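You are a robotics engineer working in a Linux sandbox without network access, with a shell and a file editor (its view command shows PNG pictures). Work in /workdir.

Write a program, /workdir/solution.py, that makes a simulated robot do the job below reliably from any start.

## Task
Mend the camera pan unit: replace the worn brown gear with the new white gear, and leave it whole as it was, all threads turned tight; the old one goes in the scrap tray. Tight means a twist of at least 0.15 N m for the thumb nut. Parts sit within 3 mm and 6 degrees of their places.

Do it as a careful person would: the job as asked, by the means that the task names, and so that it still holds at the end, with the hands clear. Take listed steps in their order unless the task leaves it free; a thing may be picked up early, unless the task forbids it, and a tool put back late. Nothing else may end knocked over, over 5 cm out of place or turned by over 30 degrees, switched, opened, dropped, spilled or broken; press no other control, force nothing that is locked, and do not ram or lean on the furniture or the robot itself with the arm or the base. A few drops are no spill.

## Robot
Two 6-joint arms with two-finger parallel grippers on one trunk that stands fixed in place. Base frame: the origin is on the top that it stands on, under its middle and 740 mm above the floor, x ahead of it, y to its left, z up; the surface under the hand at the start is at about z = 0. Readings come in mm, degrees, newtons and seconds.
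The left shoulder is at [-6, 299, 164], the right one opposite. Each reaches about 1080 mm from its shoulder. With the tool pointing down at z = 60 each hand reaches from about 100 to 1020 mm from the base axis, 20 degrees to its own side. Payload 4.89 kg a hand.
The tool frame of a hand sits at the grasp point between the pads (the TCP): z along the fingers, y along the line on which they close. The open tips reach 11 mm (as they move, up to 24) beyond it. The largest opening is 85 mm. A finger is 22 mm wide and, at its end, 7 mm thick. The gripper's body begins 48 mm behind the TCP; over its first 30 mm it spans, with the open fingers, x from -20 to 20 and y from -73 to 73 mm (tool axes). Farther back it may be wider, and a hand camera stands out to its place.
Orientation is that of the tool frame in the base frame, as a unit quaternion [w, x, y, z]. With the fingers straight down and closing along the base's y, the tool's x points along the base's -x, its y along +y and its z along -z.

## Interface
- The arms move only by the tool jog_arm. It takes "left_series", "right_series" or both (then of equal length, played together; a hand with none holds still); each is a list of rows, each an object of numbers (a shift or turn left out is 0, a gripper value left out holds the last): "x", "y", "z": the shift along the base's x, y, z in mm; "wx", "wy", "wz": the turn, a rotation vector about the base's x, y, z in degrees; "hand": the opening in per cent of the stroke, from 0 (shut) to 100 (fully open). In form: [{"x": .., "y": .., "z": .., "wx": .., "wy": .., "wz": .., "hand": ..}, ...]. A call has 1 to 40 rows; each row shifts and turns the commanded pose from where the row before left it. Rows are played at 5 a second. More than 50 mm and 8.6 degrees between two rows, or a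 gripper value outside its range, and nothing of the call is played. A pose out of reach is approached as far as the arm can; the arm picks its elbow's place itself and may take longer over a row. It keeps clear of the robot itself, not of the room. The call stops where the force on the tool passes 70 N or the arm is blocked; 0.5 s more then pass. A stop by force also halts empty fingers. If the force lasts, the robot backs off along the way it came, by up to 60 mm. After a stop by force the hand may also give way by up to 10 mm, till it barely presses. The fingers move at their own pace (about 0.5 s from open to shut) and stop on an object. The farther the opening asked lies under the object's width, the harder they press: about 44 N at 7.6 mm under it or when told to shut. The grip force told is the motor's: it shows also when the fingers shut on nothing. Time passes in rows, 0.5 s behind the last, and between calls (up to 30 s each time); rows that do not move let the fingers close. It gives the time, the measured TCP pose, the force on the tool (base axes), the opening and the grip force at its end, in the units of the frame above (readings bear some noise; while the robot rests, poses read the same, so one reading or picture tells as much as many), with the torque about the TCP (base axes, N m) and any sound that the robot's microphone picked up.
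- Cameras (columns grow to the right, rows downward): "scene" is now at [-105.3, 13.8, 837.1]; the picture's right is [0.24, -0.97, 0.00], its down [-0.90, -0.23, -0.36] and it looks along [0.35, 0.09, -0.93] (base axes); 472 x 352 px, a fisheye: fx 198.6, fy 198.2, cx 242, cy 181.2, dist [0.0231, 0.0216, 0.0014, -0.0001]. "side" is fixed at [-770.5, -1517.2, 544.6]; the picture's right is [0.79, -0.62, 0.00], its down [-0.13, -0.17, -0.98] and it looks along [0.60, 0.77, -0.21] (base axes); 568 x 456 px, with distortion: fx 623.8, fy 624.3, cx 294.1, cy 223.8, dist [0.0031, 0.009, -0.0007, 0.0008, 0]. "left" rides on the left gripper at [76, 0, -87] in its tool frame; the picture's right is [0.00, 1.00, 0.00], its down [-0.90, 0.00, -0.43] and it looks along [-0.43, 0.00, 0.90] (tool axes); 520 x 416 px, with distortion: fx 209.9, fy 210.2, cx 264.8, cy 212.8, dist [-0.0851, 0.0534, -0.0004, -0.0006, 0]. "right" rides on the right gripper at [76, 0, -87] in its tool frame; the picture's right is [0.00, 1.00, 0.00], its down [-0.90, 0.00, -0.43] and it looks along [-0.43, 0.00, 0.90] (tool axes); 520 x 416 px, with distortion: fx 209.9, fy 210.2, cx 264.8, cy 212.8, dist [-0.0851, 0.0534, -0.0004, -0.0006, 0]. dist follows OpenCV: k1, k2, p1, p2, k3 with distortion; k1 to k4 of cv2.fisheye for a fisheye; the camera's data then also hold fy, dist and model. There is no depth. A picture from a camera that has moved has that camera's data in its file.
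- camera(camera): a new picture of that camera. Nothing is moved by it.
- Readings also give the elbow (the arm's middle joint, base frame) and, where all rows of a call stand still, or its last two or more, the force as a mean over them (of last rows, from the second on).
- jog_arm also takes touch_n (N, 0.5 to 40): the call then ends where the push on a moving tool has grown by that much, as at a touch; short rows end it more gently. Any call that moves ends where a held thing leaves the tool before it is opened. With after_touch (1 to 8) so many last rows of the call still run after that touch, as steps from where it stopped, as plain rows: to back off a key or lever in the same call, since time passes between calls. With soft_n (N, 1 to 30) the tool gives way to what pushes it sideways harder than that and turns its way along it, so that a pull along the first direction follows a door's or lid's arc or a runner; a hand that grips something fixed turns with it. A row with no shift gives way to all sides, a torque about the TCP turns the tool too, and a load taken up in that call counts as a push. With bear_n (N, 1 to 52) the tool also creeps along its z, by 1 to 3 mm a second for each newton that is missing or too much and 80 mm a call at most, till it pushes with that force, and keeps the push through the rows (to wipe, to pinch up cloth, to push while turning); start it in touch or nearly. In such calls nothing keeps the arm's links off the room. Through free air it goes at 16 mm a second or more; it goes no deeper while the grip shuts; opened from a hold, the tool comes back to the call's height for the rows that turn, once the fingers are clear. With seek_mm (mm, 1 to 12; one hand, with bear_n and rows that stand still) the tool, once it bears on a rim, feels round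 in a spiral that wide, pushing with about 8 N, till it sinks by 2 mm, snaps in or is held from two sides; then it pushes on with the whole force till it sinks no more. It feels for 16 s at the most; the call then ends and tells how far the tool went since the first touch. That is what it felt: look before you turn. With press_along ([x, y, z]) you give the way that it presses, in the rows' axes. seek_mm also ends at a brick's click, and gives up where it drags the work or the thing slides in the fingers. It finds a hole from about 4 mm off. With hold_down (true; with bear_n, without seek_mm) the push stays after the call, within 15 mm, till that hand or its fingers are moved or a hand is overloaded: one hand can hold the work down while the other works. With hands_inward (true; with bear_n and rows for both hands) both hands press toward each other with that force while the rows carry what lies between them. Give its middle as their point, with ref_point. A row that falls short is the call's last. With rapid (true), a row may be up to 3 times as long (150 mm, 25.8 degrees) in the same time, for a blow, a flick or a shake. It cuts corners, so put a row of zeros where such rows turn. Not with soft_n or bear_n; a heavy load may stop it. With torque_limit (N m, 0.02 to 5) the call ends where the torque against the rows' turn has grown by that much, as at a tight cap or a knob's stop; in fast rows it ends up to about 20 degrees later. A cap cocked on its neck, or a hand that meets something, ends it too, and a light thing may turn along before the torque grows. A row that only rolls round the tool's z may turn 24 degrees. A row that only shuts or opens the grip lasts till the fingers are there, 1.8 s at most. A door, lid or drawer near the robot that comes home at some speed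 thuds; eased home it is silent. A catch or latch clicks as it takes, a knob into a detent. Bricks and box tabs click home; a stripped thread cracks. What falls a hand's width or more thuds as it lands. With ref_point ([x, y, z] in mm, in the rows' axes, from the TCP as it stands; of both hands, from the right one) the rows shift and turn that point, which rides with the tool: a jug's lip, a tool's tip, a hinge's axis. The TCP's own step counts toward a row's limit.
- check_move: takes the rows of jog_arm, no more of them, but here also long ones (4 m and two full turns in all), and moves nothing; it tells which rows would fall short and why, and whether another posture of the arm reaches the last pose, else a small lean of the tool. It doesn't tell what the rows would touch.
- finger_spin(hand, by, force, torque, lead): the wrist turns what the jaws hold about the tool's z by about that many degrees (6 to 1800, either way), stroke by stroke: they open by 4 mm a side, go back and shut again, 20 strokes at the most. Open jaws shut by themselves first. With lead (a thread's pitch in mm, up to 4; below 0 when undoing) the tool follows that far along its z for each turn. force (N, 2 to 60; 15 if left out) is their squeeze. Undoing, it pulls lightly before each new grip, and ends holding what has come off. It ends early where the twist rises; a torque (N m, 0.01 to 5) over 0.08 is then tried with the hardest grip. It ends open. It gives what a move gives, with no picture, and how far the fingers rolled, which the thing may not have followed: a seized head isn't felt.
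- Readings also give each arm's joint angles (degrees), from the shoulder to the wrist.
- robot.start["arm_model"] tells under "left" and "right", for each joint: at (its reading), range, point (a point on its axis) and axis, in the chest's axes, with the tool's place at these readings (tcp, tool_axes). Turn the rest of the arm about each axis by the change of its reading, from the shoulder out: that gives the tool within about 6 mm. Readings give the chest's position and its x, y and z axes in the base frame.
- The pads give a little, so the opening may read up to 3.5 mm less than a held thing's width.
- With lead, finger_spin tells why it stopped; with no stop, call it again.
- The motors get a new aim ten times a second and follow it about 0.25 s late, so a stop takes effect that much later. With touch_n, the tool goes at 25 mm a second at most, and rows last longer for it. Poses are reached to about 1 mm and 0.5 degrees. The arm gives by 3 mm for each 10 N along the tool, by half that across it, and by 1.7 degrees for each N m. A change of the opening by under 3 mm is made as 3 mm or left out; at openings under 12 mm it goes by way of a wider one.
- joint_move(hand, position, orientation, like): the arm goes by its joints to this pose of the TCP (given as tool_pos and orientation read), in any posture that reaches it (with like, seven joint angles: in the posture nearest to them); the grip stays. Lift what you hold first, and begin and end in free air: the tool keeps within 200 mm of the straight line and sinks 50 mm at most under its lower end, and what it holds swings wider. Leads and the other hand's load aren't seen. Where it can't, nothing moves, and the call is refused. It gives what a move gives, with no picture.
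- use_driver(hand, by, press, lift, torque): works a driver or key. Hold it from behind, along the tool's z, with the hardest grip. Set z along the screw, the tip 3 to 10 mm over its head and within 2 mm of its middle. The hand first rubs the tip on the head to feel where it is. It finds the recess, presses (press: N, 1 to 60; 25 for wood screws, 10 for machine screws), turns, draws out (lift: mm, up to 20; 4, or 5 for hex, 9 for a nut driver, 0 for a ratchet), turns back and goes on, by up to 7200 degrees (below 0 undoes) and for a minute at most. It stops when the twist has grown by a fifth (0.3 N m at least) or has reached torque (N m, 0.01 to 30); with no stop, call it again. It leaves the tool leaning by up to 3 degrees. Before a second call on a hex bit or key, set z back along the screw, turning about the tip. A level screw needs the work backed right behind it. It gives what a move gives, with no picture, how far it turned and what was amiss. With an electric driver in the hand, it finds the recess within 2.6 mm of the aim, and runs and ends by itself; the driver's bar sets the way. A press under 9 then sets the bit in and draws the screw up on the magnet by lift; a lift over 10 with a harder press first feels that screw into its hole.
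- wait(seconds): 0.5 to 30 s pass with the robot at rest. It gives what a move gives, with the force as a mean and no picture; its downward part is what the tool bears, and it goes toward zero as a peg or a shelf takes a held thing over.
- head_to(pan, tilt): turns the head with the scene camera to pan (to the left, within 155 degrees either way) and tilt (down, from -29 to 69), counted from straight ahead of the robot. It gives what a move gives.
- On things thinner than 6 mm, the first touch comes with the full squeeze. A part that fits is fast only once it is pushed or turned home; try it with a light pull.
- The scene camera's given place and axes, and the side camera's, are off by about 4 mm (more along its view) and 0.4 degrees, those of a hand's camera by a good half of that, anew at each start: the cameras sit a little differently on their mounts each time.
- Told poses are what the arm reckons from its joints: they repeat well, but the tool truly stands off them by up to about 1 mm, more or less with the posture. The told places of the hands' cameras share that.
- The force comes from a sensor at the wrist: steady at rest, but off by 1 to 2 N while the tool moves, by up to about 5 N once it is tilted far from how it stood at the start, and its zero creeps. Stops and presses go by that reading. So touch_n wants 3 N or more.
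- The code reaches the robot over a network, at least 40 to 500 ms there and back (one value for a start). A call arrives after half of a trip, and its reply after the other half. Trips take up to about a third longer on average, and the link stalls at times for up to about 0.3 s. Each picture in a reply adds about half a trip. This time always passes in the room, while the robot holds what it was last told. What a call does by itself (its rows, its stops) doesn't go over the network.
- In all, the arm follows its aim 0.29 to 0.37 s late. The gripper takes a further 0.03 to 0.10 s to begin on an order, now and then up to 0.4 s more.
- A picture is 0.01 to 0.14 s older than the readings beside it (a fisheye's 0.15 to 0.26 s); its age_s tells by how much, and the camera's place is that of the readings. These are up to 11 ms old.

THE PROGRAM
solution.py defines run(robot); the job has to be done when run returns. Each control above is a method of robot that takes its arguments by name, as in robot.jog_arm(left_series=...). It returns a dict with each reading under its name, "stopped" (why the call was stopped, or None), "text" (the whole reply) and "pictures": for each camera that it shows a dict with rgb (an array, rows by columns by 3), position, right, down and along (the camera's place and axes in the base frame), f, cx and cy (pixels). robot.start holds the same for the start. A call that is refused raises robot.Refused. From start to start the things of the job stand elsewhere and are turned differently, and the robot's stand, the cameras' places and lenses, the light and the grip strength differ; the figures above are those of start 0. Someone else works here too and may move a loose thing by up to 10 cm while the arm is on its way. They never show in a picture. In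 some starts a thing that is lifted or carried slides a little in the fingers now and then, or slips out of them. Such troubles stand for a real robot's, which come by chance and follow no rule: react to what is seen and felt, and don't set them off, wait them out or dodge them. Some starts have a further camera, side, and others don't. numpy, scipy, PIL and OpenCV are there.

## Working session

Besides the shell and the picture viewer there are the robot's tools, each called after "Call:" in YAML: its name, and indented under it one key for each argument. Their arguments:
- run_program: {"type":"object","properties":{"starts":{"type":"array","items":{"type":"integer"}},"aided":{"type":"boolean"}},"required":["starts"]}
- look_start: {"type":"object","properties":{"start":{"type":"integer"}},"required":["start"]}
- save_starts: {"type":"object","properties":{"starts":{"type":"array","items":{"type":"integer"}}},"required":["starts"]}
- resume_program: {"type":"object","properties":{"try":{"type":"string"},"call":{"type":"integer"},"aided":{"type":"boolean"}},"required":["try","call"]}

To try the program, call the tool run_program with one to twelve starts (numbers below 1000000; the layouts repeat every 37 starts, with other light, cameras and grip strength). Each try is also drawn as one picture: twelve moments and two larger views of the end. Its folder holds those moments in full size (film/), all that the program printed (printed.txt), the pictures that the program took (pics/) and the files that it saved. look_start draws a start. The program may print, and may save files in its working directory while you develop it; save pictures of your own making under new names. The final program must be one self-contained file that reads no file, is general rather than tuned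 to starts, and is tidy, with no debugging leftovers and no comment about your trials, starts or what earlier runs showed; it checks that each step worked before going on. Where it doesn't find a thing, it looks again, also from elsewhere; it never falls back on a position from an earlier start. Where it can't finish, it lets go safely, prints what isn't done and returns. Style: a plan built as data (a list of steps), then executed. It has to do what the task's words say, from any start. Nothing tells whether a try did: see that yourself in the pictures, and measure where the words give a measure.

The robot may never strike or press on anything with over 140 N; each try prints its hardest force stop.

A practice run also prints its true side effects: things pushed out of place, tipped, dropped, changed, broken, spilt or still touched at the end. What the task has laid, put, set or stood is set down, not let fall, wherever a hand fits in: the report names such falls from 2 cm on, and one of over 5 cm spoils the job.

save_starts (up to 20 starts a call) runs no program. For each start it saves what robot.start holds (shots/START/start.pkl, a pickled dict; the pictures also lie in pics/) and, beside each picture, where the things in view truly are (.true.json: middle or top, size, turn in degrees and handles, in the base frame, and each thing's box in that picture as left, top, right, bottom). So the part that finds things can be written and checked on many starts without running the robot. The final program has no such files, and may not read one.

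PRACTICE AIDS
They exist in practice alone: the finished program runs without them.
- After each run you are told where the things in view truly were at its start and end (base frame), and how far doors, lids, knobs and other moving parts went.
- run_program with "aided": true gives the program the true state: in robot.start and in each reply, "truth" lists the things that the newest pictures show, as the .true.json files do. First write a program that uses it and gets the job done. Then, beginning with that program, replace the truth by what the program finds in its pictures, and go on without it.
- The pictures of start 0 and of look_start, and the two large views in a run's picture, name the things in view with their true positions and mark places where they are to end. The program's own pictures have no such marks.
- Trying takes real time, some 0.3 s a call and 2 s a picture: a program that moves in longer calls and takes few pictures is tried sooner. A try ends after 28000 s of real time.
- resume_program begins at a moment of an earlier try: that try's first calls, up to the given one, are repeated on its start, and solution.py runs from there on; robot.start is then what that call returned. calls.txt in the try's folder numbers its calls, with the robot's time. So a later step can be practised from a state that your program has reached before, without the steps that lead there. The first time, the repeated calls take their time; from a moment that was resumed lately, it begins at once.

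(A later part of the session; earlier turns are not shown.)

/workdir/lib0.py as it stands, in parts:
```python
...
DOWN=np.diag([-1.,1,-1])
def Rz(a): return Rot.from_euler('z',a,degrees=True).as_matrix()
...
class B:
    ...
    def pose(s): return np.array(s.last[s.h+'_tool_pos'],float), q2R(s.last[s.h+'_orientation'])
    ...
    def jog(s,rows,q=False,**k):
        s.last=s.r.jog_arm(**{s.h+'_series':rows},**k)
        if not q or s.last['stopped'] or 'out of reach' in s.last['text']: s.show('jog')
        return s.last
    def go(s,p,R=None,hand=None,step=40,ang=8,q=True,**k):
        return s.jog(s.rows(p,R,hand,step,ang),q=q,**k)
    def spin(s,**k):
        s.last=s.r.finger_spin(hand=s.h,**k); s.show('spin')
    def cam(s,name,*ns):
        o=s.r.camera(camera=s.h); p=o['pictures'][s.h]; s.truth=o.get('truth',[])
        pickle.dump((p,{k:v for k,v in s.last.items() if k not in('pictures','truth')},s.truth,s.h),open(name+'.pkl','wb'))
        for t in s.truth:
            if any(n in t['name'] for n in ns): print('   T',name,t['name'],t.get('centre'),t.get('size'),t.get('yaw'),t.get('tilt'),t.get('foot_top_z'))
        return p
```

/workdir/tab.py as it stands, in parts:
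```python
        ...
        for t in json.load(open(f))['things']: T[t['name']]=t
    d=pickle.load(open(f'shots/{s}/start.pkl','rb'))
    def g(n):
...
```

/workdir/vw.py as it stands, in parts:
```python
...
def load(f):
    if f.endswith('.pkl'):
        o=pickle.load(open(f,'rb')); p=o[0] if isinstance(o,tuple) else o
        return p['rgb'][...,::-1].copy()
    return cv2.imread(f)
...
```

Call:
resume_program:
  try: "008_start0"
  call: 146
  aided: true

```text
start 0: the program ran to its end; ended at 631 s after 72 calls; force stops 0; side effects: pan worn is still touched; picture: runs/011_start0/film.png
truly, at the start (base frame, mm): pan unit housing middle [167.0, -79.0, 48.0], turned -59.0 degrees; white gear middle [189.0, 235.0, 15.0], turned -129.0 degrees; blue gear middle [168.0, -81.0, 65.0], turned -59.0 degrees; brass output gear middle [184.0, -108.0, 87.0], turned -59.0 degrees; bearing plate middle [167.0, -79.0, 81.0], turned -59.0 degrees; thumb nut middle [128.0, -12.0, 92.0], turned -59.0 degrees; study camera middle [179.0, -111.0, 123.0], turned -59.0 degrees; worn brown gear middle [153.0, -56.0, 57.0], turned -59.0 degrees; pan scrap top [349.0, -318.0, 4.0], turned -90.0 degrees; pan unit leaflet middle [482.0, -2.0, 133.0], turned -93.0 degrees; scrap tray middle [349.0, -318.0, 9.0], turned -90.0 degrees
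truly, at the end (base frame, mm): pan unit housing middle [167.0, -79.0, 48.0], turned -60.0 degrees; white gear middle [189.0, 235.0, 15.0], turned -129.0 degrees; blue gear middle [331.0, -110.0, 11.0], turned -60.0 degrees; brass output gear middle [290.0, -160.0, 25.0], turned -59.0 degrees; orange spacer middle [260.0, -100.0, 4.0], turned -59.0 degrees; bearing plate middle [223.0, 95.0, 14.0], turned -60.0 degrees; thumb nut middle [300.0, -59.0, 9.0], turned -136.0 degrees; thumb nut middle [300.0, -10.0, 9.0], turned -62.0 degrees; study camera middle [296.0, 57.0, 22.0], turned -59.0 degrees; worn brown gear middle [152.0, -54.0, 99.0], turned -60.0 degrees; pan scrap top [349.0, -318.0, 4.0], turned -90.0 degrees; plate rest middle [45.0, -190.0, 9.0], turned -90.0 degrees; spares tray middle [189.0, 235.0, 9.0], turned -129.0 degrees; pan unit leaflet middle [482.0, -2.0, 133.0], turned -93.0 degrees; scrap tray middle [349.0, -318.0, 9.0], turned -90.0 degrees
156.0, -55.0, 94.0] [40.0, 40.0, 22.0] -61.0 0 [82.0, 105.0]
jog 593.3 [155.9, -54.7, 116.4] F [0.2, -0.6, 1.1] M [0.06, 0.04, 0.03] w 12.2 g 17.2 stopped in row 5 (left hand): TOUCH
try 0 3 0 [-27.6   2.8 122.1]   -> [-27.    3.  116.4] [ 0.6 -0.1  1.1]
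   T x worn brown gear [155.0, -54.0, 94.0] [40.0, 40.0, 22.0] -60.0 1 [82.0, 105.0]
jog 598.6 [153.1, -56.5, 115.0] F [1.7, -0.6, -1.4] M [0.07, -0.06, 0.01] w 12.2 g 17.0 stopped in row 6 (left hand): TOUCH
try 0 -1 0 [-26.7  -0.7 121.9]   -> [-26.9  -0.4 115. ] [ 1.4  1.2 -1.4]
   T x worn brown gear [152.0, -56.0, 93.0] [40.0, 40.0, 22.0] -60.0 0 [82.0, 104.0]
jog 603.8 [152.7, -57.8, 115.7] F [0.8, 0.1, 0.7] M [0.05, 0.04, 0.01] w 12.2 g 17.3 stopped in row 6 (left hand): TOUCH
try 0 -2 0 [-26.2  -1.4 122.2]   -> [-26.   -1.4 115.7] [0.3 0.7 0.7]
   T x worn brown gear [153.0, -57.0, 93.0] [40.0, 40.0, 22.0] -60.0 0 [82.0, 104.0]
jog 608.8 [150.5, -57.5, 116.3] F [0.4, 0.0, 0.3] M [-0.01, 0.05, 0.0] w 12.2 g 17.2 stopped in row 5 (left hand): TOUCH
try 0 -3 0 [-27.4  -3.3 121.8]   -> [-27.3  -3.1 116.3] [0.2 0.3 0.3]
   T x worn brown gear [150.0, -57.0, 94.0] [40.0, 40.0, 22.0] -60.0 0 [82.0, 105.0]
jog 613.9 [153.6, -57.5, 114.7] F [0.2, -0.4, -0.3] M [0.08, 0.05, 0.01] w 12.2 g 17.2 stopped in row 6 (left hand): TOUCH
try 1.5 0 0 [-25.8  -0.3 122.1]   -> [-25.8  -0.4 114.7] [ 0.4 -0.  -0.3]
   T x worn brown gear [153.0, -57.0, 92.0] [40.0, 40.0, 22.0] -60.0 1 [81.0, 103.0]
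jog 618.9 [154.3, -58.7, 116.2] F [0.1, 0.1, 0.3] M [-0.02, 0.04, 0.02] w 12.2 g 17.4 stopped in row 5 (left hand): TOUCH
try 2.5 0 0 [-24.5   0.3 121.8]   -> [-24.4  -0.4 116.2] [-0.   0.1  0.3]
   T x worn brown gear [154.0, -58.0, 94.0] [40.0, 40.0, 22.0] -60.0 0 [82.0, 105.0]
jog 624.0 [152.2, -54.1, 116.3] F [0.7, -0.2, 0.8] M [-0.01, 0.09, 0.03] w 12.2 g 16.9 stopped in row 6 (left hand): TOUCH
try -1.5 0 0 [-2.830e+01 -1.000e-01  1.217e+02]   -> [-2.940e+01  1.000e-01  1.163e+02] [0.5 0.5 0.8]
   T x worn brown gear [152.0, -54.0, 94.0] [40.0, 40.0, 22.0] -60.0 1 [82.0, 105.0]
jog 629.0 [151.9, -54.3, 116.1] F [-0.1, -0.1, 0.4] M [0.0, -0.02, 0.01] w 12.2 g 17.3 stopped in row 5 (left hand): TOUCH
try -2.5 0 0 [-29.1   0.4 122.1]   -> [-29.4  -0.3 116.1] [ 0.  -0.1  0.4]
   T x worn brown gear [152.0, -54.0, 94.0] [40.0, 40.0, 22.0] -60.0 1 [82.0, 105.0]
   T x pan unit housing [167.0, -79.0, 48.0] [190.0, 80.0, 96.0] -60.0 0 [0.0, 96.0]
   T x worn brown gear [152.0, -54.0, 99.0] [40.0, 40.0, 22.0] -60.0 1 [88.0, 111.0]
```

```bash
cd /workdir; grep -v '^jog' runs/011_start0/printed.txt | cut -c1-200 | head -16
```

```text
try 0 0 0 [-26.6   0.4 121.6]   -> [-26.9  -0.1  80. ] [0.8 0.4 1. ]
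   T x worn brown gear [153.0, -56.0, 57.0] [40.0, 40.0, 22.0] -60.0 0 [46.0, 68.0]
try 0 0 2.4 [-27.1   0.  122.7]   -> [-26.9   0.   80. ] [0.4 0.3 0.6]
   T x worn brown gear [153.0, -56.0, 57.0] [40.0, 40.0, 22.0] -57.0 0 [46.0, 68.0]
try 0 0 4.7 [-26.2  -0.2 121.7]   -> [-26.3  -0.2  79.9] [0.6 0.4 1.2]
   T x worn brown gear [153.0, -56.0, 57.0] [40.0, 40.0, 22.0] -55.0 0 [46.0, 68.0]
try 0 0 7 [-27.5   0.3 122.6]   -> [-27.   -0.2  79.7] [ 0.9 -0.1  1.2]
   T x worn brown gear [153.0, -56.0, 57.0] [40.0, 40.0, 22.0] -53.0 0 [46.0, 68.0]
try 0 1 0 [-26.2   1.1 122.3]   -> [-25.9  -0.  114.8] [-0.7  0.4 -0.1]
   T x worn brown gear [154.0, -56.0, 92.0] [40.0, 40.0, 22.0] -60.0 0 [81.0, 103.0]
try 0 2 0 [-26.6   2.3 122.2]   -> [-26.5   2.4 116.1] [0.5 0.3 1. ]
   T x worn brown gear [156.0, -55.0, 94.0] [40.0, 40.0, 22.0] -61.0 0 [82.0, 105.0]
try 0 3 0 [-27.6   2.8 122.1]   -> [-27.    3.  116.4] [ 0.6 -0.1  1.1]
   T x worn brown gear [155.0, -54.0, 94.0] [40.0, 40.0, 22.0] -60.0 1 [82.0, 105.0]
try 0 -1 0 [-26.7  -0.7 121.9]   -> [-26.9  -0.4 115. ] [ 1.4  1.2 -1.4]
   T x worn brown gear [152.0, -56.0, 93.0] [40.0, 40.0, 22.0] -60.0 0 [82.0, 104.0]
```

```bash
cd /workdir; cat lib0.py > solution.py; cat >> solution.py <<'E'
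def run(robot):
    b=B(robot)
    c=np.array([167,-79.5,0.]); U=Rz(-59.6); R=Rz(-59.6)@DOWN
    b.jog([dict(hand=0)])
    p,_=b.pose(); b.go([p[0],p[1],122],step=8)
    for mode,du,dv in [('A',0,1),('A',1.5,0),('A',0,-1.5),('A',0,2),('C',0,1),('C',1.5,0),('C',0,-1.5),('B',0,2),('B',3,0),('B',-2,-2.5),('B',1,0)]:
        b.go(c+U@[-27+du,dv,120],R); b.go(c+U@[-27+du,dv,120],R)
        p0=np.round(U.T@(b.pose()[0]-c),1)
        b.jog([dict(z=-1.5)]*8,touch_n=3,q=True); p1=np.round(U.T@(b.pose()[0]-c),1); t=b.last['t']
        if mode=='A': b.jog([{}]*5,bear_n=5,soft_n=1)
        if mode=='C': b.jog([dict(z=-1)]*8,touch_n=10)
        if mode=='B': b.jog([{}]*2,bear_n=6,seek_mm=5)
        print('try',mode,du,dv,p0,p1,'  ->',np.round(U.T@(b.pose()[0]-c),1),np.round(U.T@b.last['left_wrist_force'],1),b.last['t']-t)
        b.cam('x','brown','housing')
        p,_=b.pose(); b.go([p[0],p[1],122],step=8)
E
```

```text
(no output)
```

Call:
resume_program:
  try: "008_start0"
  call: 146
  aided: true

```text
start 0: the program ran to its end; ended at 642 s after 68 calls; force stops 0; side effects: pan worn is still touched; picture: runs/012_start0/film.png
truly, at the start (base frame, mm): pan unit housing middle [167.0, -79.0, 48.0], turned -59.0 degrees; white gear middle [189.0, 235.0, 15.0], turned -129.0 degrees; blue gear middle [168.0, -81.0, 65.0], turned -59.0 degrees; brass output gear middle [184.0, -108.0, 87.0], turned -59.0 degrees; bearing plate middle [167.0, -79.0, 81.0], turned -59.0 degrees; thumb nut middle [128.0, -12.0, 92.0], turned -59.0 degrees; study camera middle [179.0, -111.0, 123.0], turned -59.0 degrees; worn brown gear middle [153.0, -56.0, 57.0], turned -59.0 degrees; pan scrap top [349.0, -318.0, 4.0], turned -90.0 degrees; pan unit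 leaflet middle [482.0, -2.0, 133.0], turned -93.0 degrees; scrap tray middle [349.0, -318.0, 9.0], turned -90.0 degrees
truly, at the end (base frame, mm): pan unit housing middle [167.0, -79.0, 48.0], turned -60.0 degrees; white gear middle [189.0, 235.0, 15.0], turned -129.0 degrees; blue gear middle [331.0, -110.0, 11.0], turned -60.0 degrees; brass output gear middle [290.0, -160.0, 25.0], turned -59.0 degrees; orange spacer middle [260.0, -100.0, 4.0], turned -59.0 degrees; bearing plate middle [223.0, 95.0, 14.0], turned -60.0 degrees; thumb nut middle [300.0, -59.0, 9.0], turned -136.0 degrees; thumb nut middle [300.0, -10.0, 9.0], turned -62.0 degrees; study camera middle [296.0, 57.0, 22.0], turned -59.0 degrees; worn brown gear middle [153.0, -56.0, 99.0], turned -59.0 degrees; pan scrap top [349.0, -318.0, 4.0], turned -90.0 degrees; plate rest middle [45.0, -190.0, 9.0], turned -90.0 degrees; spares tray middle [189.0, 235.0, 9.0], turned -129.0 degrees; pan unit leaflet middle [482.0, -2.0, 133.0], turned -93.0 degrees; scrap tray middle [349.0, -318.0, 9.0], turned -90.0 degrees
4] w 12.2 g 43.3 the left tool went since the first touch: [-0.5, -0.1, -35.3] | stopped in row 2 (left hand): it sank and bears again, or is held from two sides; the commanded pose is now the measured one
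try B 0 2 [-26.6   1.3 120.4] [-26.3   1.  115.5]   -> [-26.5   0.3  80. ] [0.1 0.4 0.8] 5.699999999999932
   T x pan unit housing [167.0, -79.0, 48.0] [190.0, 80.0, 96.0] -60.0 0 [0.0, 96.0]
   T x worn brown gear [153.0, -56.0, 57.0] [40.0, 40.0, 22.0] -60.0 0 [46.0, 68.0]
jog 606.3 [154.2, -58.9, 116.2] F [0.0, -0.6, 0.6] M [0.06, 0.01, 0.0] w 12.2 g 43.7 stopped in row 5 (left hand): TOUCH
jog 613.4 [153.7, -57.4, 80.0] F [0.4, 0.8, 1.0] M [-0.02, 0.06, 0.02] w 12.2 g 44.1 the left tool went since the first touch: [-0.5, 1.5, -36.5] | stopped in row 2 (left hand): it sank and bears again, or is held from two sides; the commanded pose is now the measured one
try B 3 0 [-24.7  -0.7 120.2] [-24.2  -0.6 116.2]   -> [-25.8  -0.3  80. ] [-0.5  0.7  1. ] 7.100000000000023
   T x pan unit housing [167.0, -79.0, 48.0] [190.0, 80.0, 96.0] -60.0 0 [0.0, 96.0]
   T x worn brown gear [153.0, -57.0, 57.0] [40.0, 40.0, 22.0] -59.0 1 [46.0, 68.0]
jog 619.3 [150.8, -55.7, 116.5] F [0.4, -0.8, 0.8] M [0.1, 0.05, 0.02] w 12.2 g 44.0 stopped in row 5 (left hand): TOUCH
jog 627.0 [153.3, -56.9, 79.8] F [0.8, 0.3, 0.9] M [-0.02, 0.14, 0.03] w 12.2 g 43.7 the left tool went since the first touch: [2.4, -1.2, -36.5] | stopped in row 2 (left hand): it sank and bears again, or is held from two sides; the commanded pose is now the measured one
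try B -2 -2.5 [-28.9  -2.9 119.7] [-28.7  -1.9 116.5]   -> [-26.4  -0.4  79.8] [0.1 0.8 0.9] 7.7000000000000455
   T x pan unit housing [167.0, -79.0, 48.0] [190.0, 80.0, 96.0] -60.0 0 [0.0, 96.0]
   T x worn brown gear [153.0, -56.0, 57.0] [40.0, 40.0, 22.0] -60.0 0 [46.0, 68.0]
jog 633.0 [154.3, -57.7, 116.1] F [-0.2, 0.1, 0.4] M [0.04, 0.08, 0.02] w 12.2 g 42.9 stopped in row 5 (left hand): TOUCH
jog 640.0 [153.9, -56.8, 79.8] F [0.8, 0.1, 0.8] M [0.0, 0.12, 0.03] w 12.2 g 43.7 the left tool went since the first touch: [-0.5, 0.9, -35.9] | stopped in row 2 (left hand): it sank and bears again, or is held from two sides; the commanded pose is now the measured one
try B 1 0 [-25.    0.2 119.6] [-2.520e+01  1.000e-01  1.161e+02]   -> [-26.2   0.2  79.8] [0.3 0.7 0.8] 7.0
   T x pan unit housing [167.0, -79.0, 48.0] [190.0, 80.0, 96.0] -60.0 0 [0.0, 96.0]
   T x worn brown gear [154.0, -56.0, 57.0] [40.0, 40.0, 22.0] -59.0 0 [46.0, 68.0]
```

```bash
cd /workdir; grep -v 'TOUCH' runs/012_start0/printed.txt | cut -c1-300 | head -24
```

```text
jog 540.4 [153.8, -56.3, 103.7] F [0.8, -0.2, -0.7] M [0.04, 0.13, -0.01] w 12.2 g 43.8 
jog 547.3 [154.0, -55.0, 116.4] F [1.8, -0.5, 4.8] M [-0.06, -0.02, 0.01] w 12.2 g 44.1 
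try A 0 1 [-27.1   1.6 119.6] [-27.3   1.7 116.5]   -> [-27.7   1.2 116.4] [1.3 1.3 4.8] 1.7999999999999545
   T x pan unit housing [167.0, -79.0, 48.0] [190.0, 80.0, 96.0] -60.0 0 [0.0, 96.0]
   T x worn brown gear [154.0, -54.0, 93.0] [40.0, 40.0, 22.0] -60.0 0 [82.0, 105.0]
jog 554.1 [153.6, -57.3, 113.2] F [0.3, 0.4, -0.3] M [-0.03, 0.04, 0.02] w 12.2 g 43.5 
try A 1.5 0 [-25.7  -0.6 120.3] [-25.7  -0.2 115.3]   -> [-25.9  -0.3 113.2] [-0.2  0.5 -0.3] 1.8000000000000682
   T x pan unit housing [167.0, -79.0, 48.0] [190.0, 80.0, 96.0] -60.0 0 [0.0, 96.0]
   T x worn brown gear [153.0, -57.0, 90.0] [40.0, 40.0, 22.0] -60.0 0 [79.0, 101.0]
jog 561.3 [153.0, -57.0, 109.1] F [0.3, -0.6, 0.4] M [0.09, 0.0, 0.01] w 12.2 g 43.9 
try A 0 -1.5 [-26.5  -1.5 119.8] [-26.5  -0.8 114.9]   -> [-26.5  -0.7 109.1] [ 0.7 -0.   0.4] 1.7999999999999545
   T x pan unit housing [167.0, -79.0, 48.0] [190.0, 80.0, 96.0] -60.0 0 [0.0, 96.0]
   T x worn brown gear [153.0, -56.0, 86.0] [40.0, 40.0, 22.0] -60.0 0 [75.0, 97.0]
jog 568.3 [155.4, -55.4, 116.3] F [-0.1, 1.3, 5.6] M [0.03, 0.11, 0.01] w 12.2 g 43.9 
try A 0 2 [-27.1   1.6 119.8] [-26.8   2.2 116.4]   -> [-26.7   2.2 116.3] [-1.2  0.6  5.6] 1.7999999999999545
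   T x pan unit housing [167.0, -79.0, 48.0] [190.0, 80.0, 96.0] -60.0 0 [0.0, 96.0]
   T x worn brown gear [155.0, -55.0, 94.0] [40.0, 40.0, 22.0] -60.0 0 [82.0, 105.0]
try C 0 1 [-27.1   1.4 120.4] [-27.    1.4 116.6]   -> [-26.9   1.4 116.5] [0.1 0.5 1.1] 1.7999999999999545
   T x pan unit housing [167.0, -79.0, 48.0] [190.0, 80.0, 96.0] -60.0 0 [0.0, 96.0]
   T x worn brown gear [154.0, -55.0, 94.0] [40.0, 40.0, 22.0] -60.0 0 [82.0, 105.0]
try C 1.5 0 [-25.5   0.  119.6] [-25.5   0.  115.6]   -> [-25.7   0.  115.3] [-0.6  0.9  0.8] 1.7999999999999545
   T x pan unit housing [167.0, -79.0, 48.0] [190.0, 80.0, 96.0] -60.0 0 [0.0, 96.0]
   T x worn brown gear [154.0, -57.0, 92.0] [40.0, 40.0, 22.0] -59.0 0 [81.0, 104.0]
jog 589.3 [153.1, -56.4, 108.7] F [4.5, -1.2, 1.9] M [-0.03, -0.08, 0.02] w 12.2 g 44.0 
```

```bash
cd /workdir; cat > geo0.py <<'E'
import numpy as np, cv2, pickle, json, glob
def project(c,P):
    A=np.array([c['right'],c['down'],c['along']]); X=(P-c['position'])@A.T
    z=np.maximum(X[...,2],1e-3); x=X[...,0]/z; y=X[...,1]/z; k=c['dist']; r2=x*x+y*y
    if c['model']=='fisheye':
        r=np.sqrt(r2)+1e-9; t=np.arctan(r); t2=t*t; s=t*(1+t2*(k[0]+t2*(k[1]+t2*(k[2]+t2*k[3]))))/r; xd,yd=x*s,y*s
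    else:
        s=1+r2*(k[0]+r2*(k[1]+r2*k[4])); xd=x*s+2*k[2]*x*y+k[3]*(r2+2*x*x); yd=y*s+k[2]*(r2+2*y*y)+2*k[3]*x*y
    return np.stack([c['f']*xd+c['cx'],c['fy']*yd+c['cy']],-1)
def truth(s):
    T={}
    for f in glob.glob(f'shots/{s}/pics/*.true.json'):
        for t in json.load(open(f))['things']: T[t['name']]=t
    return T
E
python3 - <<'E'
from geo0 import *
ims=[]
xs=np.arange(750,-550,-5.);ys=np.arange(900,-900,-5.)
G=np.stack([*np.meshgrid(xs,ys,indexing='ij'),np.zeros((len(xs),len(ys)))],-1)
for s in range(37):
    d=pickle.load(open(f'shots/{s}/start.pkl','rb')); c=d['pictures']['scene']
    uv=project(c,G).astype(np.float32)
    im=cv2.remap(c['rgb'][...,::-1].copy(),uv[...,0],uv[...,1],cv2.INTER_LINEAR)
    im=(255*(im/255.)**0.7).astype(np.uint8)
    for y in(-600,0,600): im[:,int((900-y)/5)]=(0,255,255)
    for x in(0,600): im[int((750-x)/5)]=(0,255,255)
    cv2.putText(im,str(s),(3,15),0,0.6,(0,0,255),2); ims.append(im)
ims=[ims[i] for i in range(37) if i not in (0,4)]
cv2.imwrite('v/a.png',np.vstack([np.hstack(ims[i:i+5]) for i in range(0,35,5)]))
E
```

```text
(no output)
```

View /workdir/v/a.png

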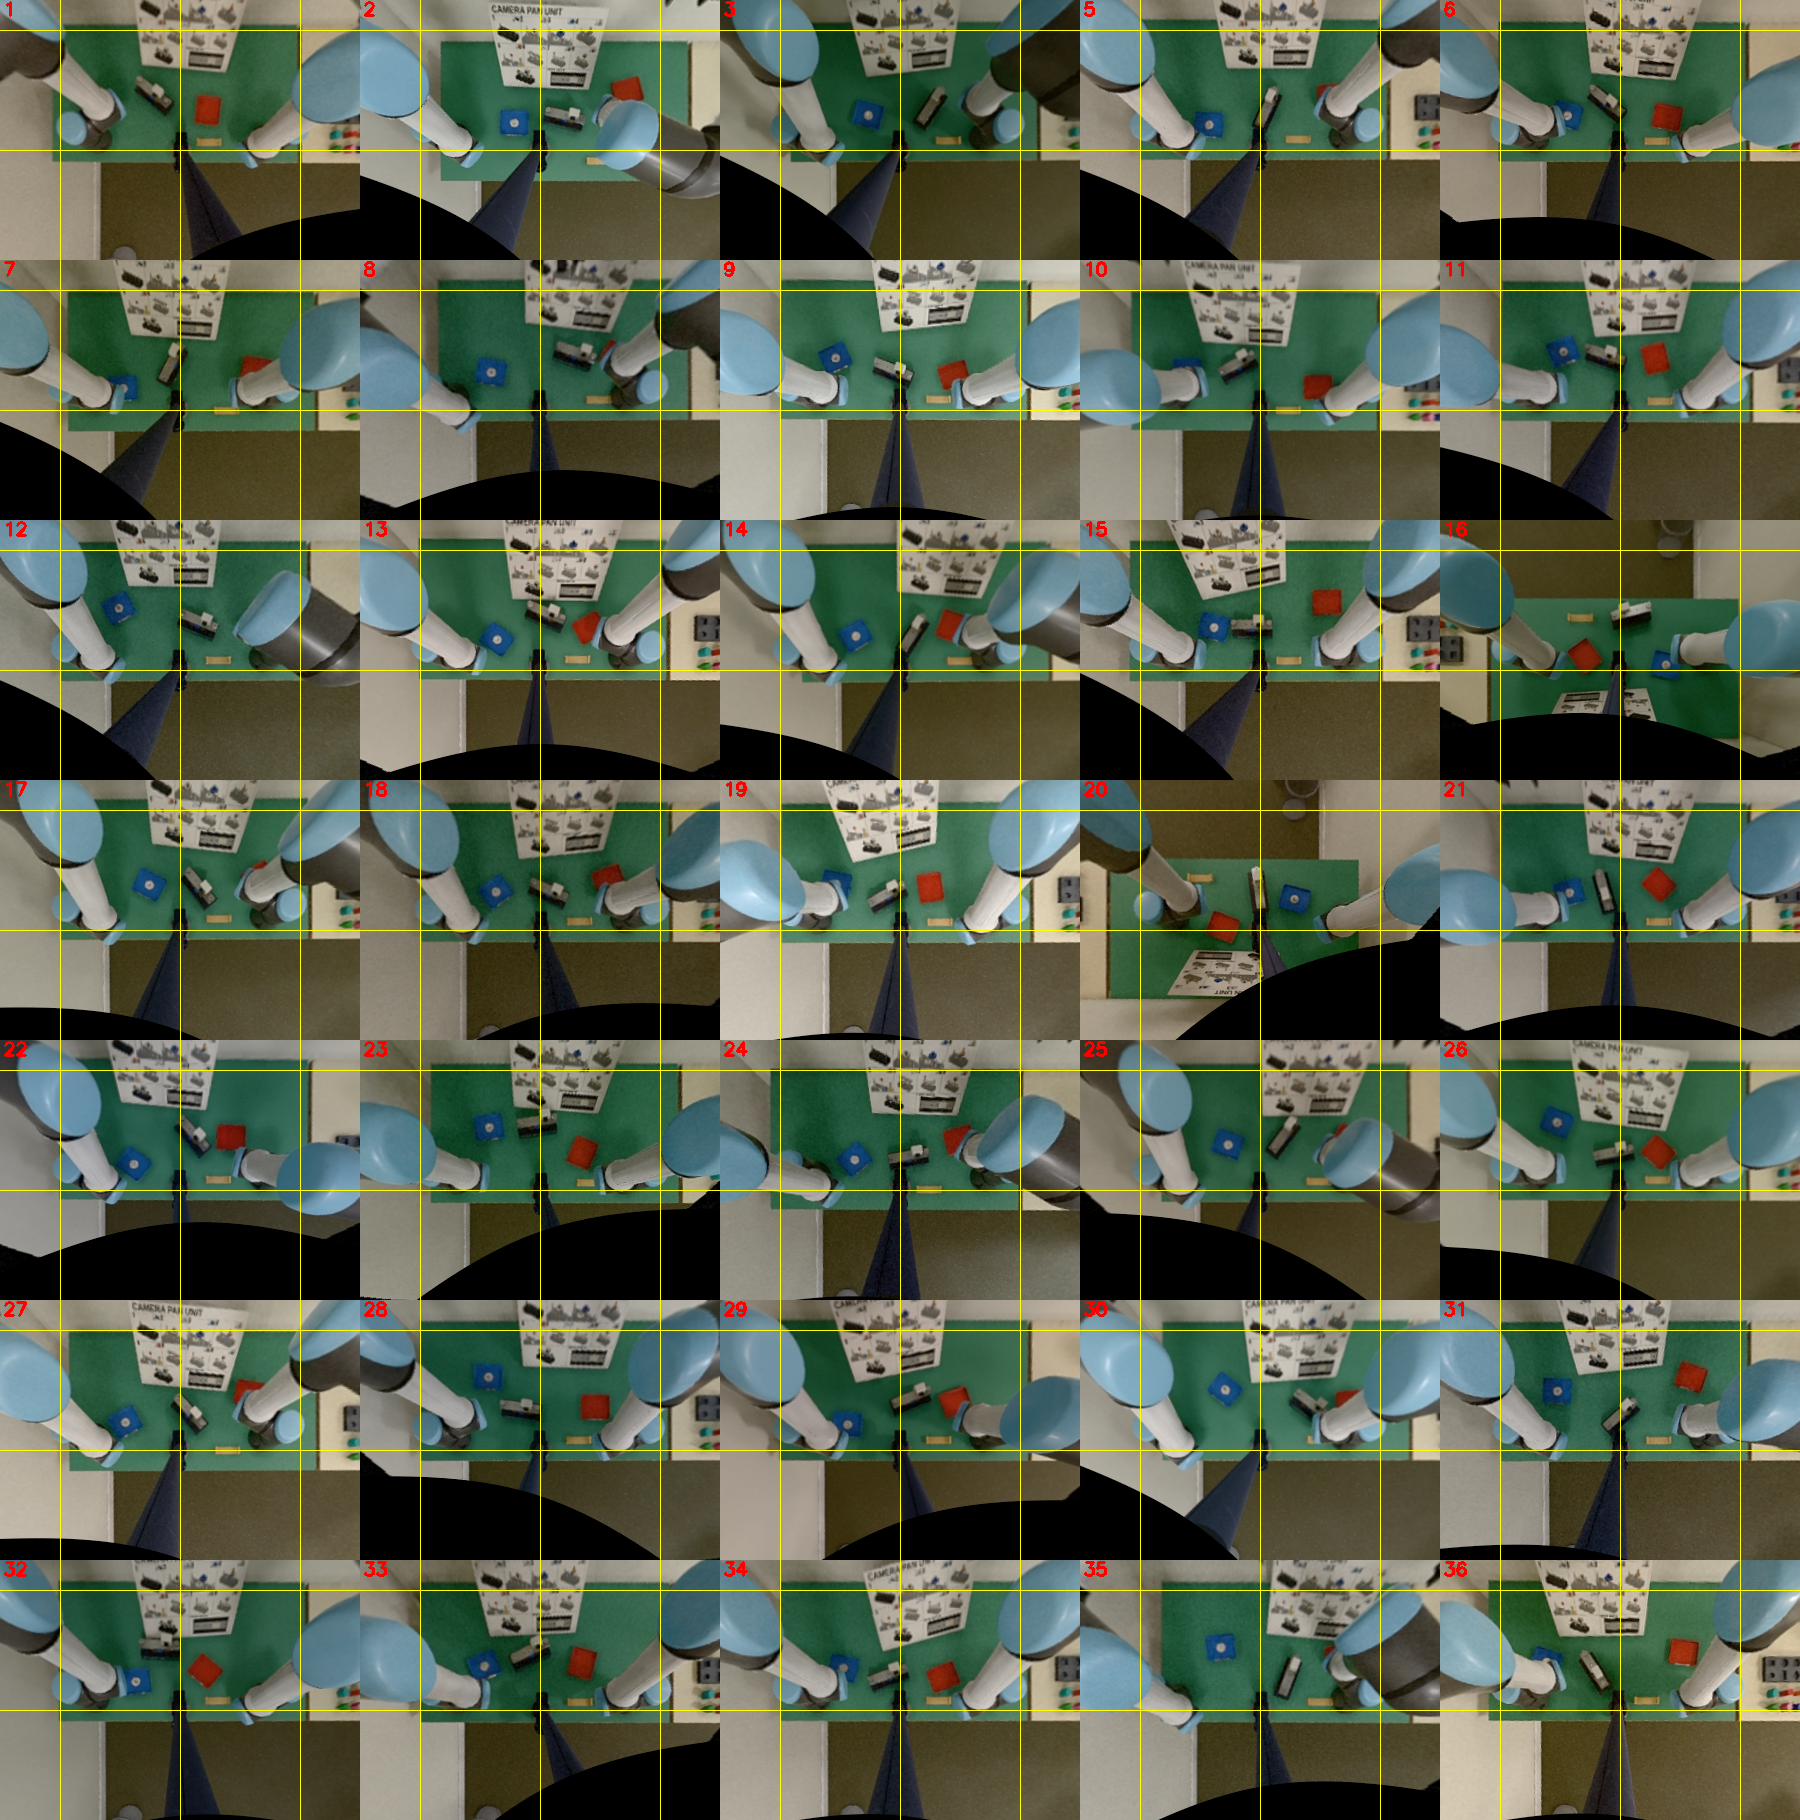

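```bash
cd /workdir; python3 - <<'E'
from geo0 import *
L=[]
for s in range(37):
    T=truth(s); H=T['pan unit housing']
    L.append([H['centre'][0],H['centre'][1],H['yaw'],*T['white gear']['centre'][:2],*T['pan scrap']['top'][:2]])
open('layouts.txt','w').write('LAY='+repr(L)+'\n')
E
cat lib0.py layouts.txt > solution.py; cat >> solution.py <<'E'
SG={'left':1,'right':-1}
def heading(h,p):
    d=np.array(p[:2])-[60,420*SG[h]]; r=np.linalg.norm(d)
    return np.degrees(np.arctan2(d[1],d[0]))+SG[h]*np.degrees(np.arcsin(min(1,134/r)))
def at(h,a,L,z):
    a=np.radians(a); s=SG[h]
    return np.array([60+(L+100)*np.cos(a)+s*134*np.sin(a),420*s+(L+100)*np.sin(a)-s*134*np.cos(a),z])
def run(robot):
    b=B(robot)
    def idle(h,a):
        b.h=h; p,_=b.pose(); b.go([p[0],p[1],500]); b.go(at(h,-a*SG[h],140,680),Rz(-a*SG[h])@DOWN,q=False); print(b.last[h+'_joint angles'],b.last[h+'_elbow'])
    def chk(h,p,psi):
        b.h=h; p0,R0=b.pose(); ps0=np.degrees(np.arctan2(-R0[1,0],-R0[0,0]))
        a0=heading(h,p0); ps0=a0+(ps0-a0+180)%360-180
        a=heading(h,p); psi=a+(psi-a+180)%360-180
        if abs(psi-a)>174: return 'w'
        o=robot.check_move(**{h+'_series':[dict(x=p[0]-p0[0],y=p[1]-p0[1],z=230-p0[2],wz=psi-ps0),dict(z=p[2]-230)]})
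        t=o['text']
        if 'fall short' not in t: return '.'
        if 'row 1:' in t: return 'X' if 'body' in t else 'O' if 'other arm' in t else 'R'
        return 'x' if 'body' in t else 'o' if 'other arm' in t else 'r'
    for h,o in [('left','right'),('right','left')]:
        idle(o,60)
        b.h=h; b.go([330,0,400]); b.go([300,0,260],DOWN)
        print(robot.check_move(**{h+'_series':[dict(x=-197,y=-7),dict(z=-147)]+[dict(wz=-20)]*4+[dict(wz=20)]*8})['text'])
        for s,(x,y,yaw,wx,wy,sx,sy) in enumerate(LAY):
            P=lambda u,z:np.array([x+u*np.cos(np.radians(yaw)),y+u*np.sin(np.radians(yaw)),z])
            r='%2d %s '%(s,h)
            for u in(-78,78): r+=' nut '+''.join(chk(h,P(u,113),yaw+k) for k in range(0,360,60))
            r+=' cam '+''.join(chk(h,P(33,144),yaw+k) for k in(90,270))
            r+=' gear '+''.join(chk(h,P(-27,79),yaw+k) for k in(0,180))
            r+=' W '+''.join(chk(h,[wx,wy,37],k) for k in(0,90,180,270))
            r+=' S '+''.join(chk(h,[sx,sy,37],k) for k in(0,90,180,270))
            print(r)
        b.h=h; b.go([400,300*SG[h],400])
E
```

```text
(no output)
```

Call:
run_program:
  starts: [0]
  aided: true

```text
start 0: the program ran to its end; ended at 305 s after 1744 calls; force stops 0; side effects: none; picture: runs/013_start0/film.png
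truly, at the start (base frame, mm): pan unit housing middle [167.0, -79.0, 48.0], turned -59.0 degrees; white gear middle [189.0, 235.0, 15.0], turned -129.0 degrees; blue gear middle [168.0, -81.0, 65.0], turned -59.0 degrees; brass output gear middle [184.0, -108.0, 87.0], turned -59.0 degrees; bearing plate middle [167.0, -79.0, 81.0], turned -59.0 degrees; thumb nut middle [128.0, -12.0, 92.0], turned -59.0 degrees; study camera middle [179.0, -111.0, 123.0], turned -59.0 degrees; worn brown gear middle [153.0, -56.0, 57.0], turned -59.0 degrees; pan scrap top [349.0, -318.0, 4.0], turned -90.0 degrees; pan unit leaflet middle [482.0, -2.0, 133.0], turned -93.0 degrees; scrap tray middle [349.0, -318.0, 9.0], turned -90.0 degrees
truly, at the end (base frame, mm): pan unit housing middle [167.0, -79.0, 48.0], turned -59.0 degrees; white gear middle [189.0, 235.0, 15.0], turned -129.0 degrees; blue gear middle [168.0, -81.0, 65.0], turned -59.0 degrees; brass output gear middle [184.0, -108.0, 87.0], turned -59.0 degrees; bearing plate middle [167.0, -79.0, 81.0], turned -59.0 degrees; thumb nut middle [128.0, -12.0, 92.0], turned -59.0 degrees; thumb nut middle [207.0, -146.0, 92.0], turned -59.0 degrees; study camera middle [179.0, -111.0, 123.0], turned -59.0 degrees; worn brown gear middle [153.0, -56.0, 57.0], turned -59.0 degrees; pan scrap top [349.0, -318.0, 4.0], turned -90.0 degrees; scrap tray middle [349.0, -318.0, 9.0], turned -90.0 degrees; pan unit leaflet middle [482.0, -2.0, 133.0], turned -93.0 degrees
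 W .... S ....
36 left  nut .....w nut ...... cam .w gear .. W xxxx S ....
jog 157.5 [63.4, 145.5, 680.4] F [0.6, 0.0, 0.5] M [0.02, 0.1, -0.01] w 85.3 g 0.0 
[60.2, -7.9, 0.0, 38.4, 30.3, 90.1, 0.3] [25.1, 467.1, 585.0]
every row is in reach
 0 right  nut .....w nut ...... cam .. gear .. W .... S ....
 1 right  nut w..... nut ...... cam .. gear w. W oo.o S ....
 2 right  nut ...... nut ...... cam .. gear .. W .... S xxxx
 3 right  nut ...... nut ....w. cam .. gear .. W .... S xXxx
 4 right  nut ...... nut ...... cam .. gear .. W .... S xxxx
 5 right  nut ...... nut ...... cam .. gear .. W .... S xxxx
 6 right  nut w..... nut ...... cam .. gear w. W .... S xxxx
 7 right  nut ...... nut ...... cam .. gear .. W o.oo S XXXX
 8 right  nut ...... nut .....w cam .. gear .. W .... S xxxx
 9 right  nut ...... nut ...... cam .. gear .. W .... S xxxx
10 right  nut ...... nut .....w cam .. gear .. W oo.o S XXwX
11 right  nut ...... nut ...... cam .. gear .. W .... S ....
12 right  nut ...... nut ...... cam .. gear .. W .... S xXxX
13 right  nut ...... nut ...... cam .. gear .. W .... S xxxx
14 right  nut ...... nut ...... cam .. gear .. W .... S xxxx
15 right  nut ...... nut ...... cam .. gear .. W .... S ....
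16 right  nut ...... nut ...... cam .. gear .. W xxxx S ....
17 right  nut ...... nut ...... cam .. gear .. W .... S xxxx
18 right  nut ...... nut ...... cam .. gear .. W .... S xxxx
19 right  nut ...... nut .....w cam .. gear .. W .... S ....
20 right  nut ....w. nut ...... cam .. gear .. W .... S ....
21 right  nut ...... nut ...... cam .. gear .. W .... S ....
22 right  nut w..... nut w..... cam .. gear w. W .... S ....
23 right  nut ...... nut .....w cam .. gear .. W .... S ....
24 right  nut ...... nut ...... cam .. gear .. W .... S xxwx
25 right  nut ...... nut ....w. cam .. gear .. W .... S xxxx
26 right  nut ...... nut ...... cam .. gear .. W .... S ....
27 right  nut ...... nut ...... cam .. gear .. W x... S xxxx
28 right  nut ...... nut ...... cam .. gear .. W .... S xxwx
29 right  nut .....w nut ...... cam .. gear .. W ...o S xxwx
30 right  nut ...... nut XXxXXw cam .. gear .. W .... S XXXx
31 right  nut .....w nut ...... cam .. gear .. W .... S ....
32 right  nut ...... nut ...... cam .. gear .. W .... S ....
33 right  nut .....w nut ...... cam .. gear .. W .... S ....
34 right  nut ...... nut .....w cam .. gear .. W .... S xxxx
35 right  nut ...... nut ...... cam .. gear .. W .... S xxxx
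36 right  nut ...... nut ...... cam .. gear .. W .... S ....
```

```bash
cd /workdir; cut -c1-700 runs/013_start0/printed.txt | head -48
```

```text
jog 5.9 [63.2, -145.8, 679.6] F [0.1, 0.4, -0.4] M [-0.02, 0.02, -0.05] w 85.3 g 0.1 
[60.0, -8.1, 0.0, 38.8, 30.5, 89.9, 0.0] [23.9, -468.0, 585.1]
every row is in reach
 0 left  nut ...w.. nut ...w.. cam .. gear .w W xxxx S ....
 1 left  nut ...... nut ...... cam .w gear .. W XXXX S ....
 2 left  nut ...... nut ...... cam .. gear .. W .... S RRRR
 3 left  nut ...... nut ...... cam .. gear .. W .... S o..x
 4 left  nut ...... nut ...... cam .. gear .. W .... S ....
 5 left  nut ...... nut ...... cam .. gear .. W xxxx S ....
 6 left  nut ...... nut ...... cam .. gear .. W xxxx S ....
 7 left  nut ...... nut ...... cam .. gear .. W xXxX S oo.o
 8 left  nut ....w. nut ...... cam .. gear .. W xxxx S ....
 9 left  nut ...... nut ...... cam .. gear .. W xxxx S ....
10 left  nut ...... nut ...... cam .. gear .. W XXXX S oooo
11 left  nut ...... nut ....w. cam .. gear .. W ..w. S ....
12 left  nut ....w. nut ...... cam .. gear .. W ..w. S o...
13 left  nut ...... nut ...... cam .. gear .. W xxxx S ....
14 left  nut ...... nut ...... cam .. gear .. W xxxx S ....
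15 left  nut ...... nut ...... cam .. gear .. W .... S ....
16 left  nut ...... nut ...... cam .. gear .. W ooo. S ....
17 left  nut ...... nut ...... cam .. gear .. W .... S ....
18 left  nut ....w. nut ...... cam .. gear .. W .xxx S ....
19 left  nut ...... nut ...... cam .. gear .. W xxxx S ....
20 left  nut ...... nut ..w... cam .. gear .. W .... S ....
21 left  nut .....w nut ...... cam .. gear .. W xxxx S ....
22 left  nut ...... nut ...... cam .. gear .. W xxxx S ....
23 left  nut ...... nut ...... cam .. gear .. W .... S ....
24 left  nut ...... nut ...... cam .. gear .. W xxxx S ....
25 left  nut ...... nut ...... cam .. gear .. W .... S RRRR
26 left  nut ...... nut ...... cam .. gear .. W ..w. S ....
27 left  nut ...... nut ...... cam .. gear .. W xXxX S ....
28 left  nut ....w. nut ...... cam .. gear .. W ..w. S ....
29 left  nut ...... nut ...... cam .. gear .. W xXxx S ....
30 left  nut ...... nut ...ow. cam .. gear .. W .... S RRRR
31 left  nut ...... nut ...... cam .. gear .. W .... S ....
32 left  nut ...... nut ...... cam .. gear .. W xxxx S ....
33 left  nut ...... nut ...... cam .. gear .. W xxwx S ....
34 left  nut ...... nut ...... cam .. gear .. W xxwx S ....
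35 left  nut ...... nut ...... cam .. gear .. W .... S ....
36 left  nut .....w nut ...... cam .w gear .. W xxxx S ....
jog 157.5 [63.4, 145.5, 680.4] F [0.6, 0.0, 0.5] M [0.02, 0.1, -0.01] w 85.3 g 0.0 
[60.2, -7.9, 0.0, 38.4, 30.3, 90.1, 0.3] [25.1, 467.1, 585.0]
every row is in reach
 0 right  nut .....w nut ...... cam .. gear .. W .... S ....
 1 right  nut w..... nut ...... cam .. gear w. W oo.o S ....
 2 right  nut ...... nut ...... cam .. gear .. W .... S xxxx
 3 right  nut ...... nut ....w. cam .. gear .. W .... S xXxx
 4 right  nut ...... nut ...... cam .. gear .. W .... S xxxx
```

```bash
cd /workdir; python3 - <<'E'
from geo0 import *
acc={}
for s in range(37):
    T=truth(s); H=T['pan unit housing']; c=np.array(H['centre'][:2])
    for n in ['worn brown gear','blue gear','brass output gear','thumb nut','study camera']:
        if n in T: acc.setdefault(n,[]).append(np.linalg.norm(np.array(T[n]['centre'][:2])-c))
for n,v in acc.items(): print(n,np.mean(v).round(2),(np.std(v)/6).round(2))
E
cat lib0.py > solution.py; cat >> solution.py <<'E'
def run(robot):
    b=B(robot)
    c=np.array([167,-79.5,0.]); U=Rz(-59.6); R=Rz(-59.6)@DOWN
    def T(n,near=None):
        ts=[t for t in b.truth if t['name']==n]
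        if near is not None: ts.sort(key=lambda t:np.linalg.norm(np.array(t['centre'][:2])-near[:2]))
        return ts[0]
    def insert(u,ztop,zseat,op,R,name,n):
        b.go(c+U@[u,0,175],R); b.go(c+U@[u,0,ztop+4],R,step=20); b.go(c+U@[u,0,ztop+4],R)
        k=int((ztop+4-zseat+3)/2)+1
        b.jog([dict(z=-2)]*k,touch_n=4)
        if b.pose()[0][2]>zseat+1.5: b.jog([{}]*2,bear_n=6,seek_mm=4)
        b.cam(name+'_in',n)
        if op: b.jog([dict(hand=op)]); p,_=b.pose(); b.go([p[0],p[1],175],step=20)
    def pick(n,xy,z,op,R,name,look=True):
        b.go([*xy,175],R,hand=op)
        b.go([*(xy-R[:2,0]*76),90],R); b.cam(name+'_top',n); xy=np.array(T(n,np.array(xy))['centre'][:2]) if look else xy
        b.go([*xy,90],R); b.go([*xy,z],R,step=15); b.jog([dict(hand=0)]); b.cam(name+'_grip',n); b.go([*xy,175],R,step=25)
    p,_=b.pose(); b.go([p[0],p[1],125],step=10)
    insert(-27,116,80,35,R,'brown','brown')
    pick('blue gear',np.array([330,-109.]),32,35,R,'blue'); insert(1.7,116,86,35,R,'blue','blue')
    pick('brass output gear',np.array([290,-160.]),45,35,R,'brass'); insert(33,129,107,35,R,'brass','brass')
    pick('orange spacer',np.array([260,-99.]),25.5,30,R,'spacer'); insert(-27,110,93.5,30,R,'spacer','spacer')
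    pick('bearing plate',np.array([223,95.]),33,65,R,'plate'); 
    b.go([250,90,175],R); b.go([262,20,175],R); 
E
cat lib0.py > solution.py; cat >> solution.py <<'E'
def run(robot):
    b=B(robot)
    c=np.array([167,-79.5,0.]); U=Rz(-59.6); R=Rz(-59.6)@DOWN
    def T(n,near=None):
        ts=[t for t in b.truth if t['name']==n]
        if near is not None: ts.sort(key=lambda t:np.linalg.norm(np.array(t['centre'][:2])-near[:2]))
        return ts[0]
    def insert(u,ztop,zseat,op,R,name,n):
        b.go(c+U@[u,0,185],R); b.go(c+U@[u,0,ztop+4],R,step=20); b.go(c+U@[u,0,ztop+4],R)
        k=int((ztop+4-zseat+3)/2)+1
        b.jog([dict(z=-2)]*k,touch_n=4)
        if b.pose()[0][2]>zseat+1.5: b.jog([{}]*2,bear_n=6,seek_mm=4)
        b.cam(name+'_in',n)
        if op: b.jog([dict(hand=op)]); p,_=b.pose(); b.go([p[0],p[1],185],step=20)
    def pick(n,xy,z,op,R,name,look=True):
        b.go([*xy,185],R,hand=op)
        b.go([*(xy-R[:2,0]*76),90],R); b.cam(name+'_top',n); xy=np.array(T(n,np.array(xy))['centre'][:2]) if look else xy
        b.go([*xy,90],R); b.go([*xy,z],R,step=15); b.jog([dict(hand=0)]); b.cam(name+'_grip',n); b.go([*xy,185],R,step=25)
    # plate: off and on again
    b.go(c+U@[0,0,185],R,hand=65); b.go(c+U@[0,0,101.5],R,step=20); b.jog([dict(hand=0)]); b.go(c+U@[0,0,150],R,step=8); b.cam('plate_air','plate')
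    for du,dv,a in [(0,0,0),(1,0,0),(0,1,0),(0,0,.6),(0,0,-1.0),(2,-1,0)]:
        b.go(c+U@[du,dv,140],Rz(a)@R,step=8); b.go(c+U@[du,dv,140],Rz(a)@R); print('try',du,dv,a)
        b.jog([dict(z=-1.5)]*28,touch_n=3)
        if b.pose()[0][2]>103: b.jog([{}]*2,bear_n=5,seek_mm=3)
        b.cam('plate_in','plate','housing')
        p,_=b.pose(); b.go([p[0],p[1],140],step=8)
    insert(0,136,101.5,65,R,'plate','plate')
    for u,xy in[(78,[300,-10.]),(-78,[300,-59.])]:
        pick('thumb nut',np.array(xy),30,45,R,'nut')
        b.go(c+U@[u,0,185],R); b.go(c+U@[u,0,130],R,step=20); b.go(c+U@[u,0,130],R)
        b.jog([dict(z=-1.5)]*12,touch_n=4); b.cam('nut_on','nut')
        for i in range(6):
            b.spin(by=1800,lead=1.0,torque=0.25,force=15); b.cam('nut_s','nut','housing')
            if 'stopped' in b.last['text']: break
        p,_=b.pose(); b.go([p[0],p[1],185],step=20); b.go(c+U@[0,0,185],Rz(-100)@DOWN)
    R=Rz(-149.6)@DOWN
    pick('study camera',np.array([300.5,60.]),38,75,R,'camera',False)
    b.go(c+U@[33,0,200],R); b.go(c+U@[33,0,155],R,step=20); b.go(c+U@[33,0,155],R)
    b.jog([dict(z=-1.5)]*14,touch_n=3); b.cam('cam_on','camera')
    b.jog([{}]*10,bear_n=6); b.cam('cam_on','camera')
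    b.jog([{}]*10,bear_n=12); b.cam('cam_on','camera')
    b.jog([{}]*10,bear_n=20); b.cam('cam_on','camera')
E
grep -n camera runs/008_start0/calls.txt | head -12 | tail -8
```

```text
worn brown gear 27.01 0.07
blue gear 1.96 0.06
brass output gear 32.96 0.06
thumb nut 78.04 0.07
study camera 33.56 0.08
28:28 39.4 s camera
30:30 41.6 s camera
32:32 42.9 s camera
35:35 47.8 s camera
37:37 111.0 s camera
39:39 185.2 s camera
43:43 235.6 s camera
47:47 240.3 s camera
```

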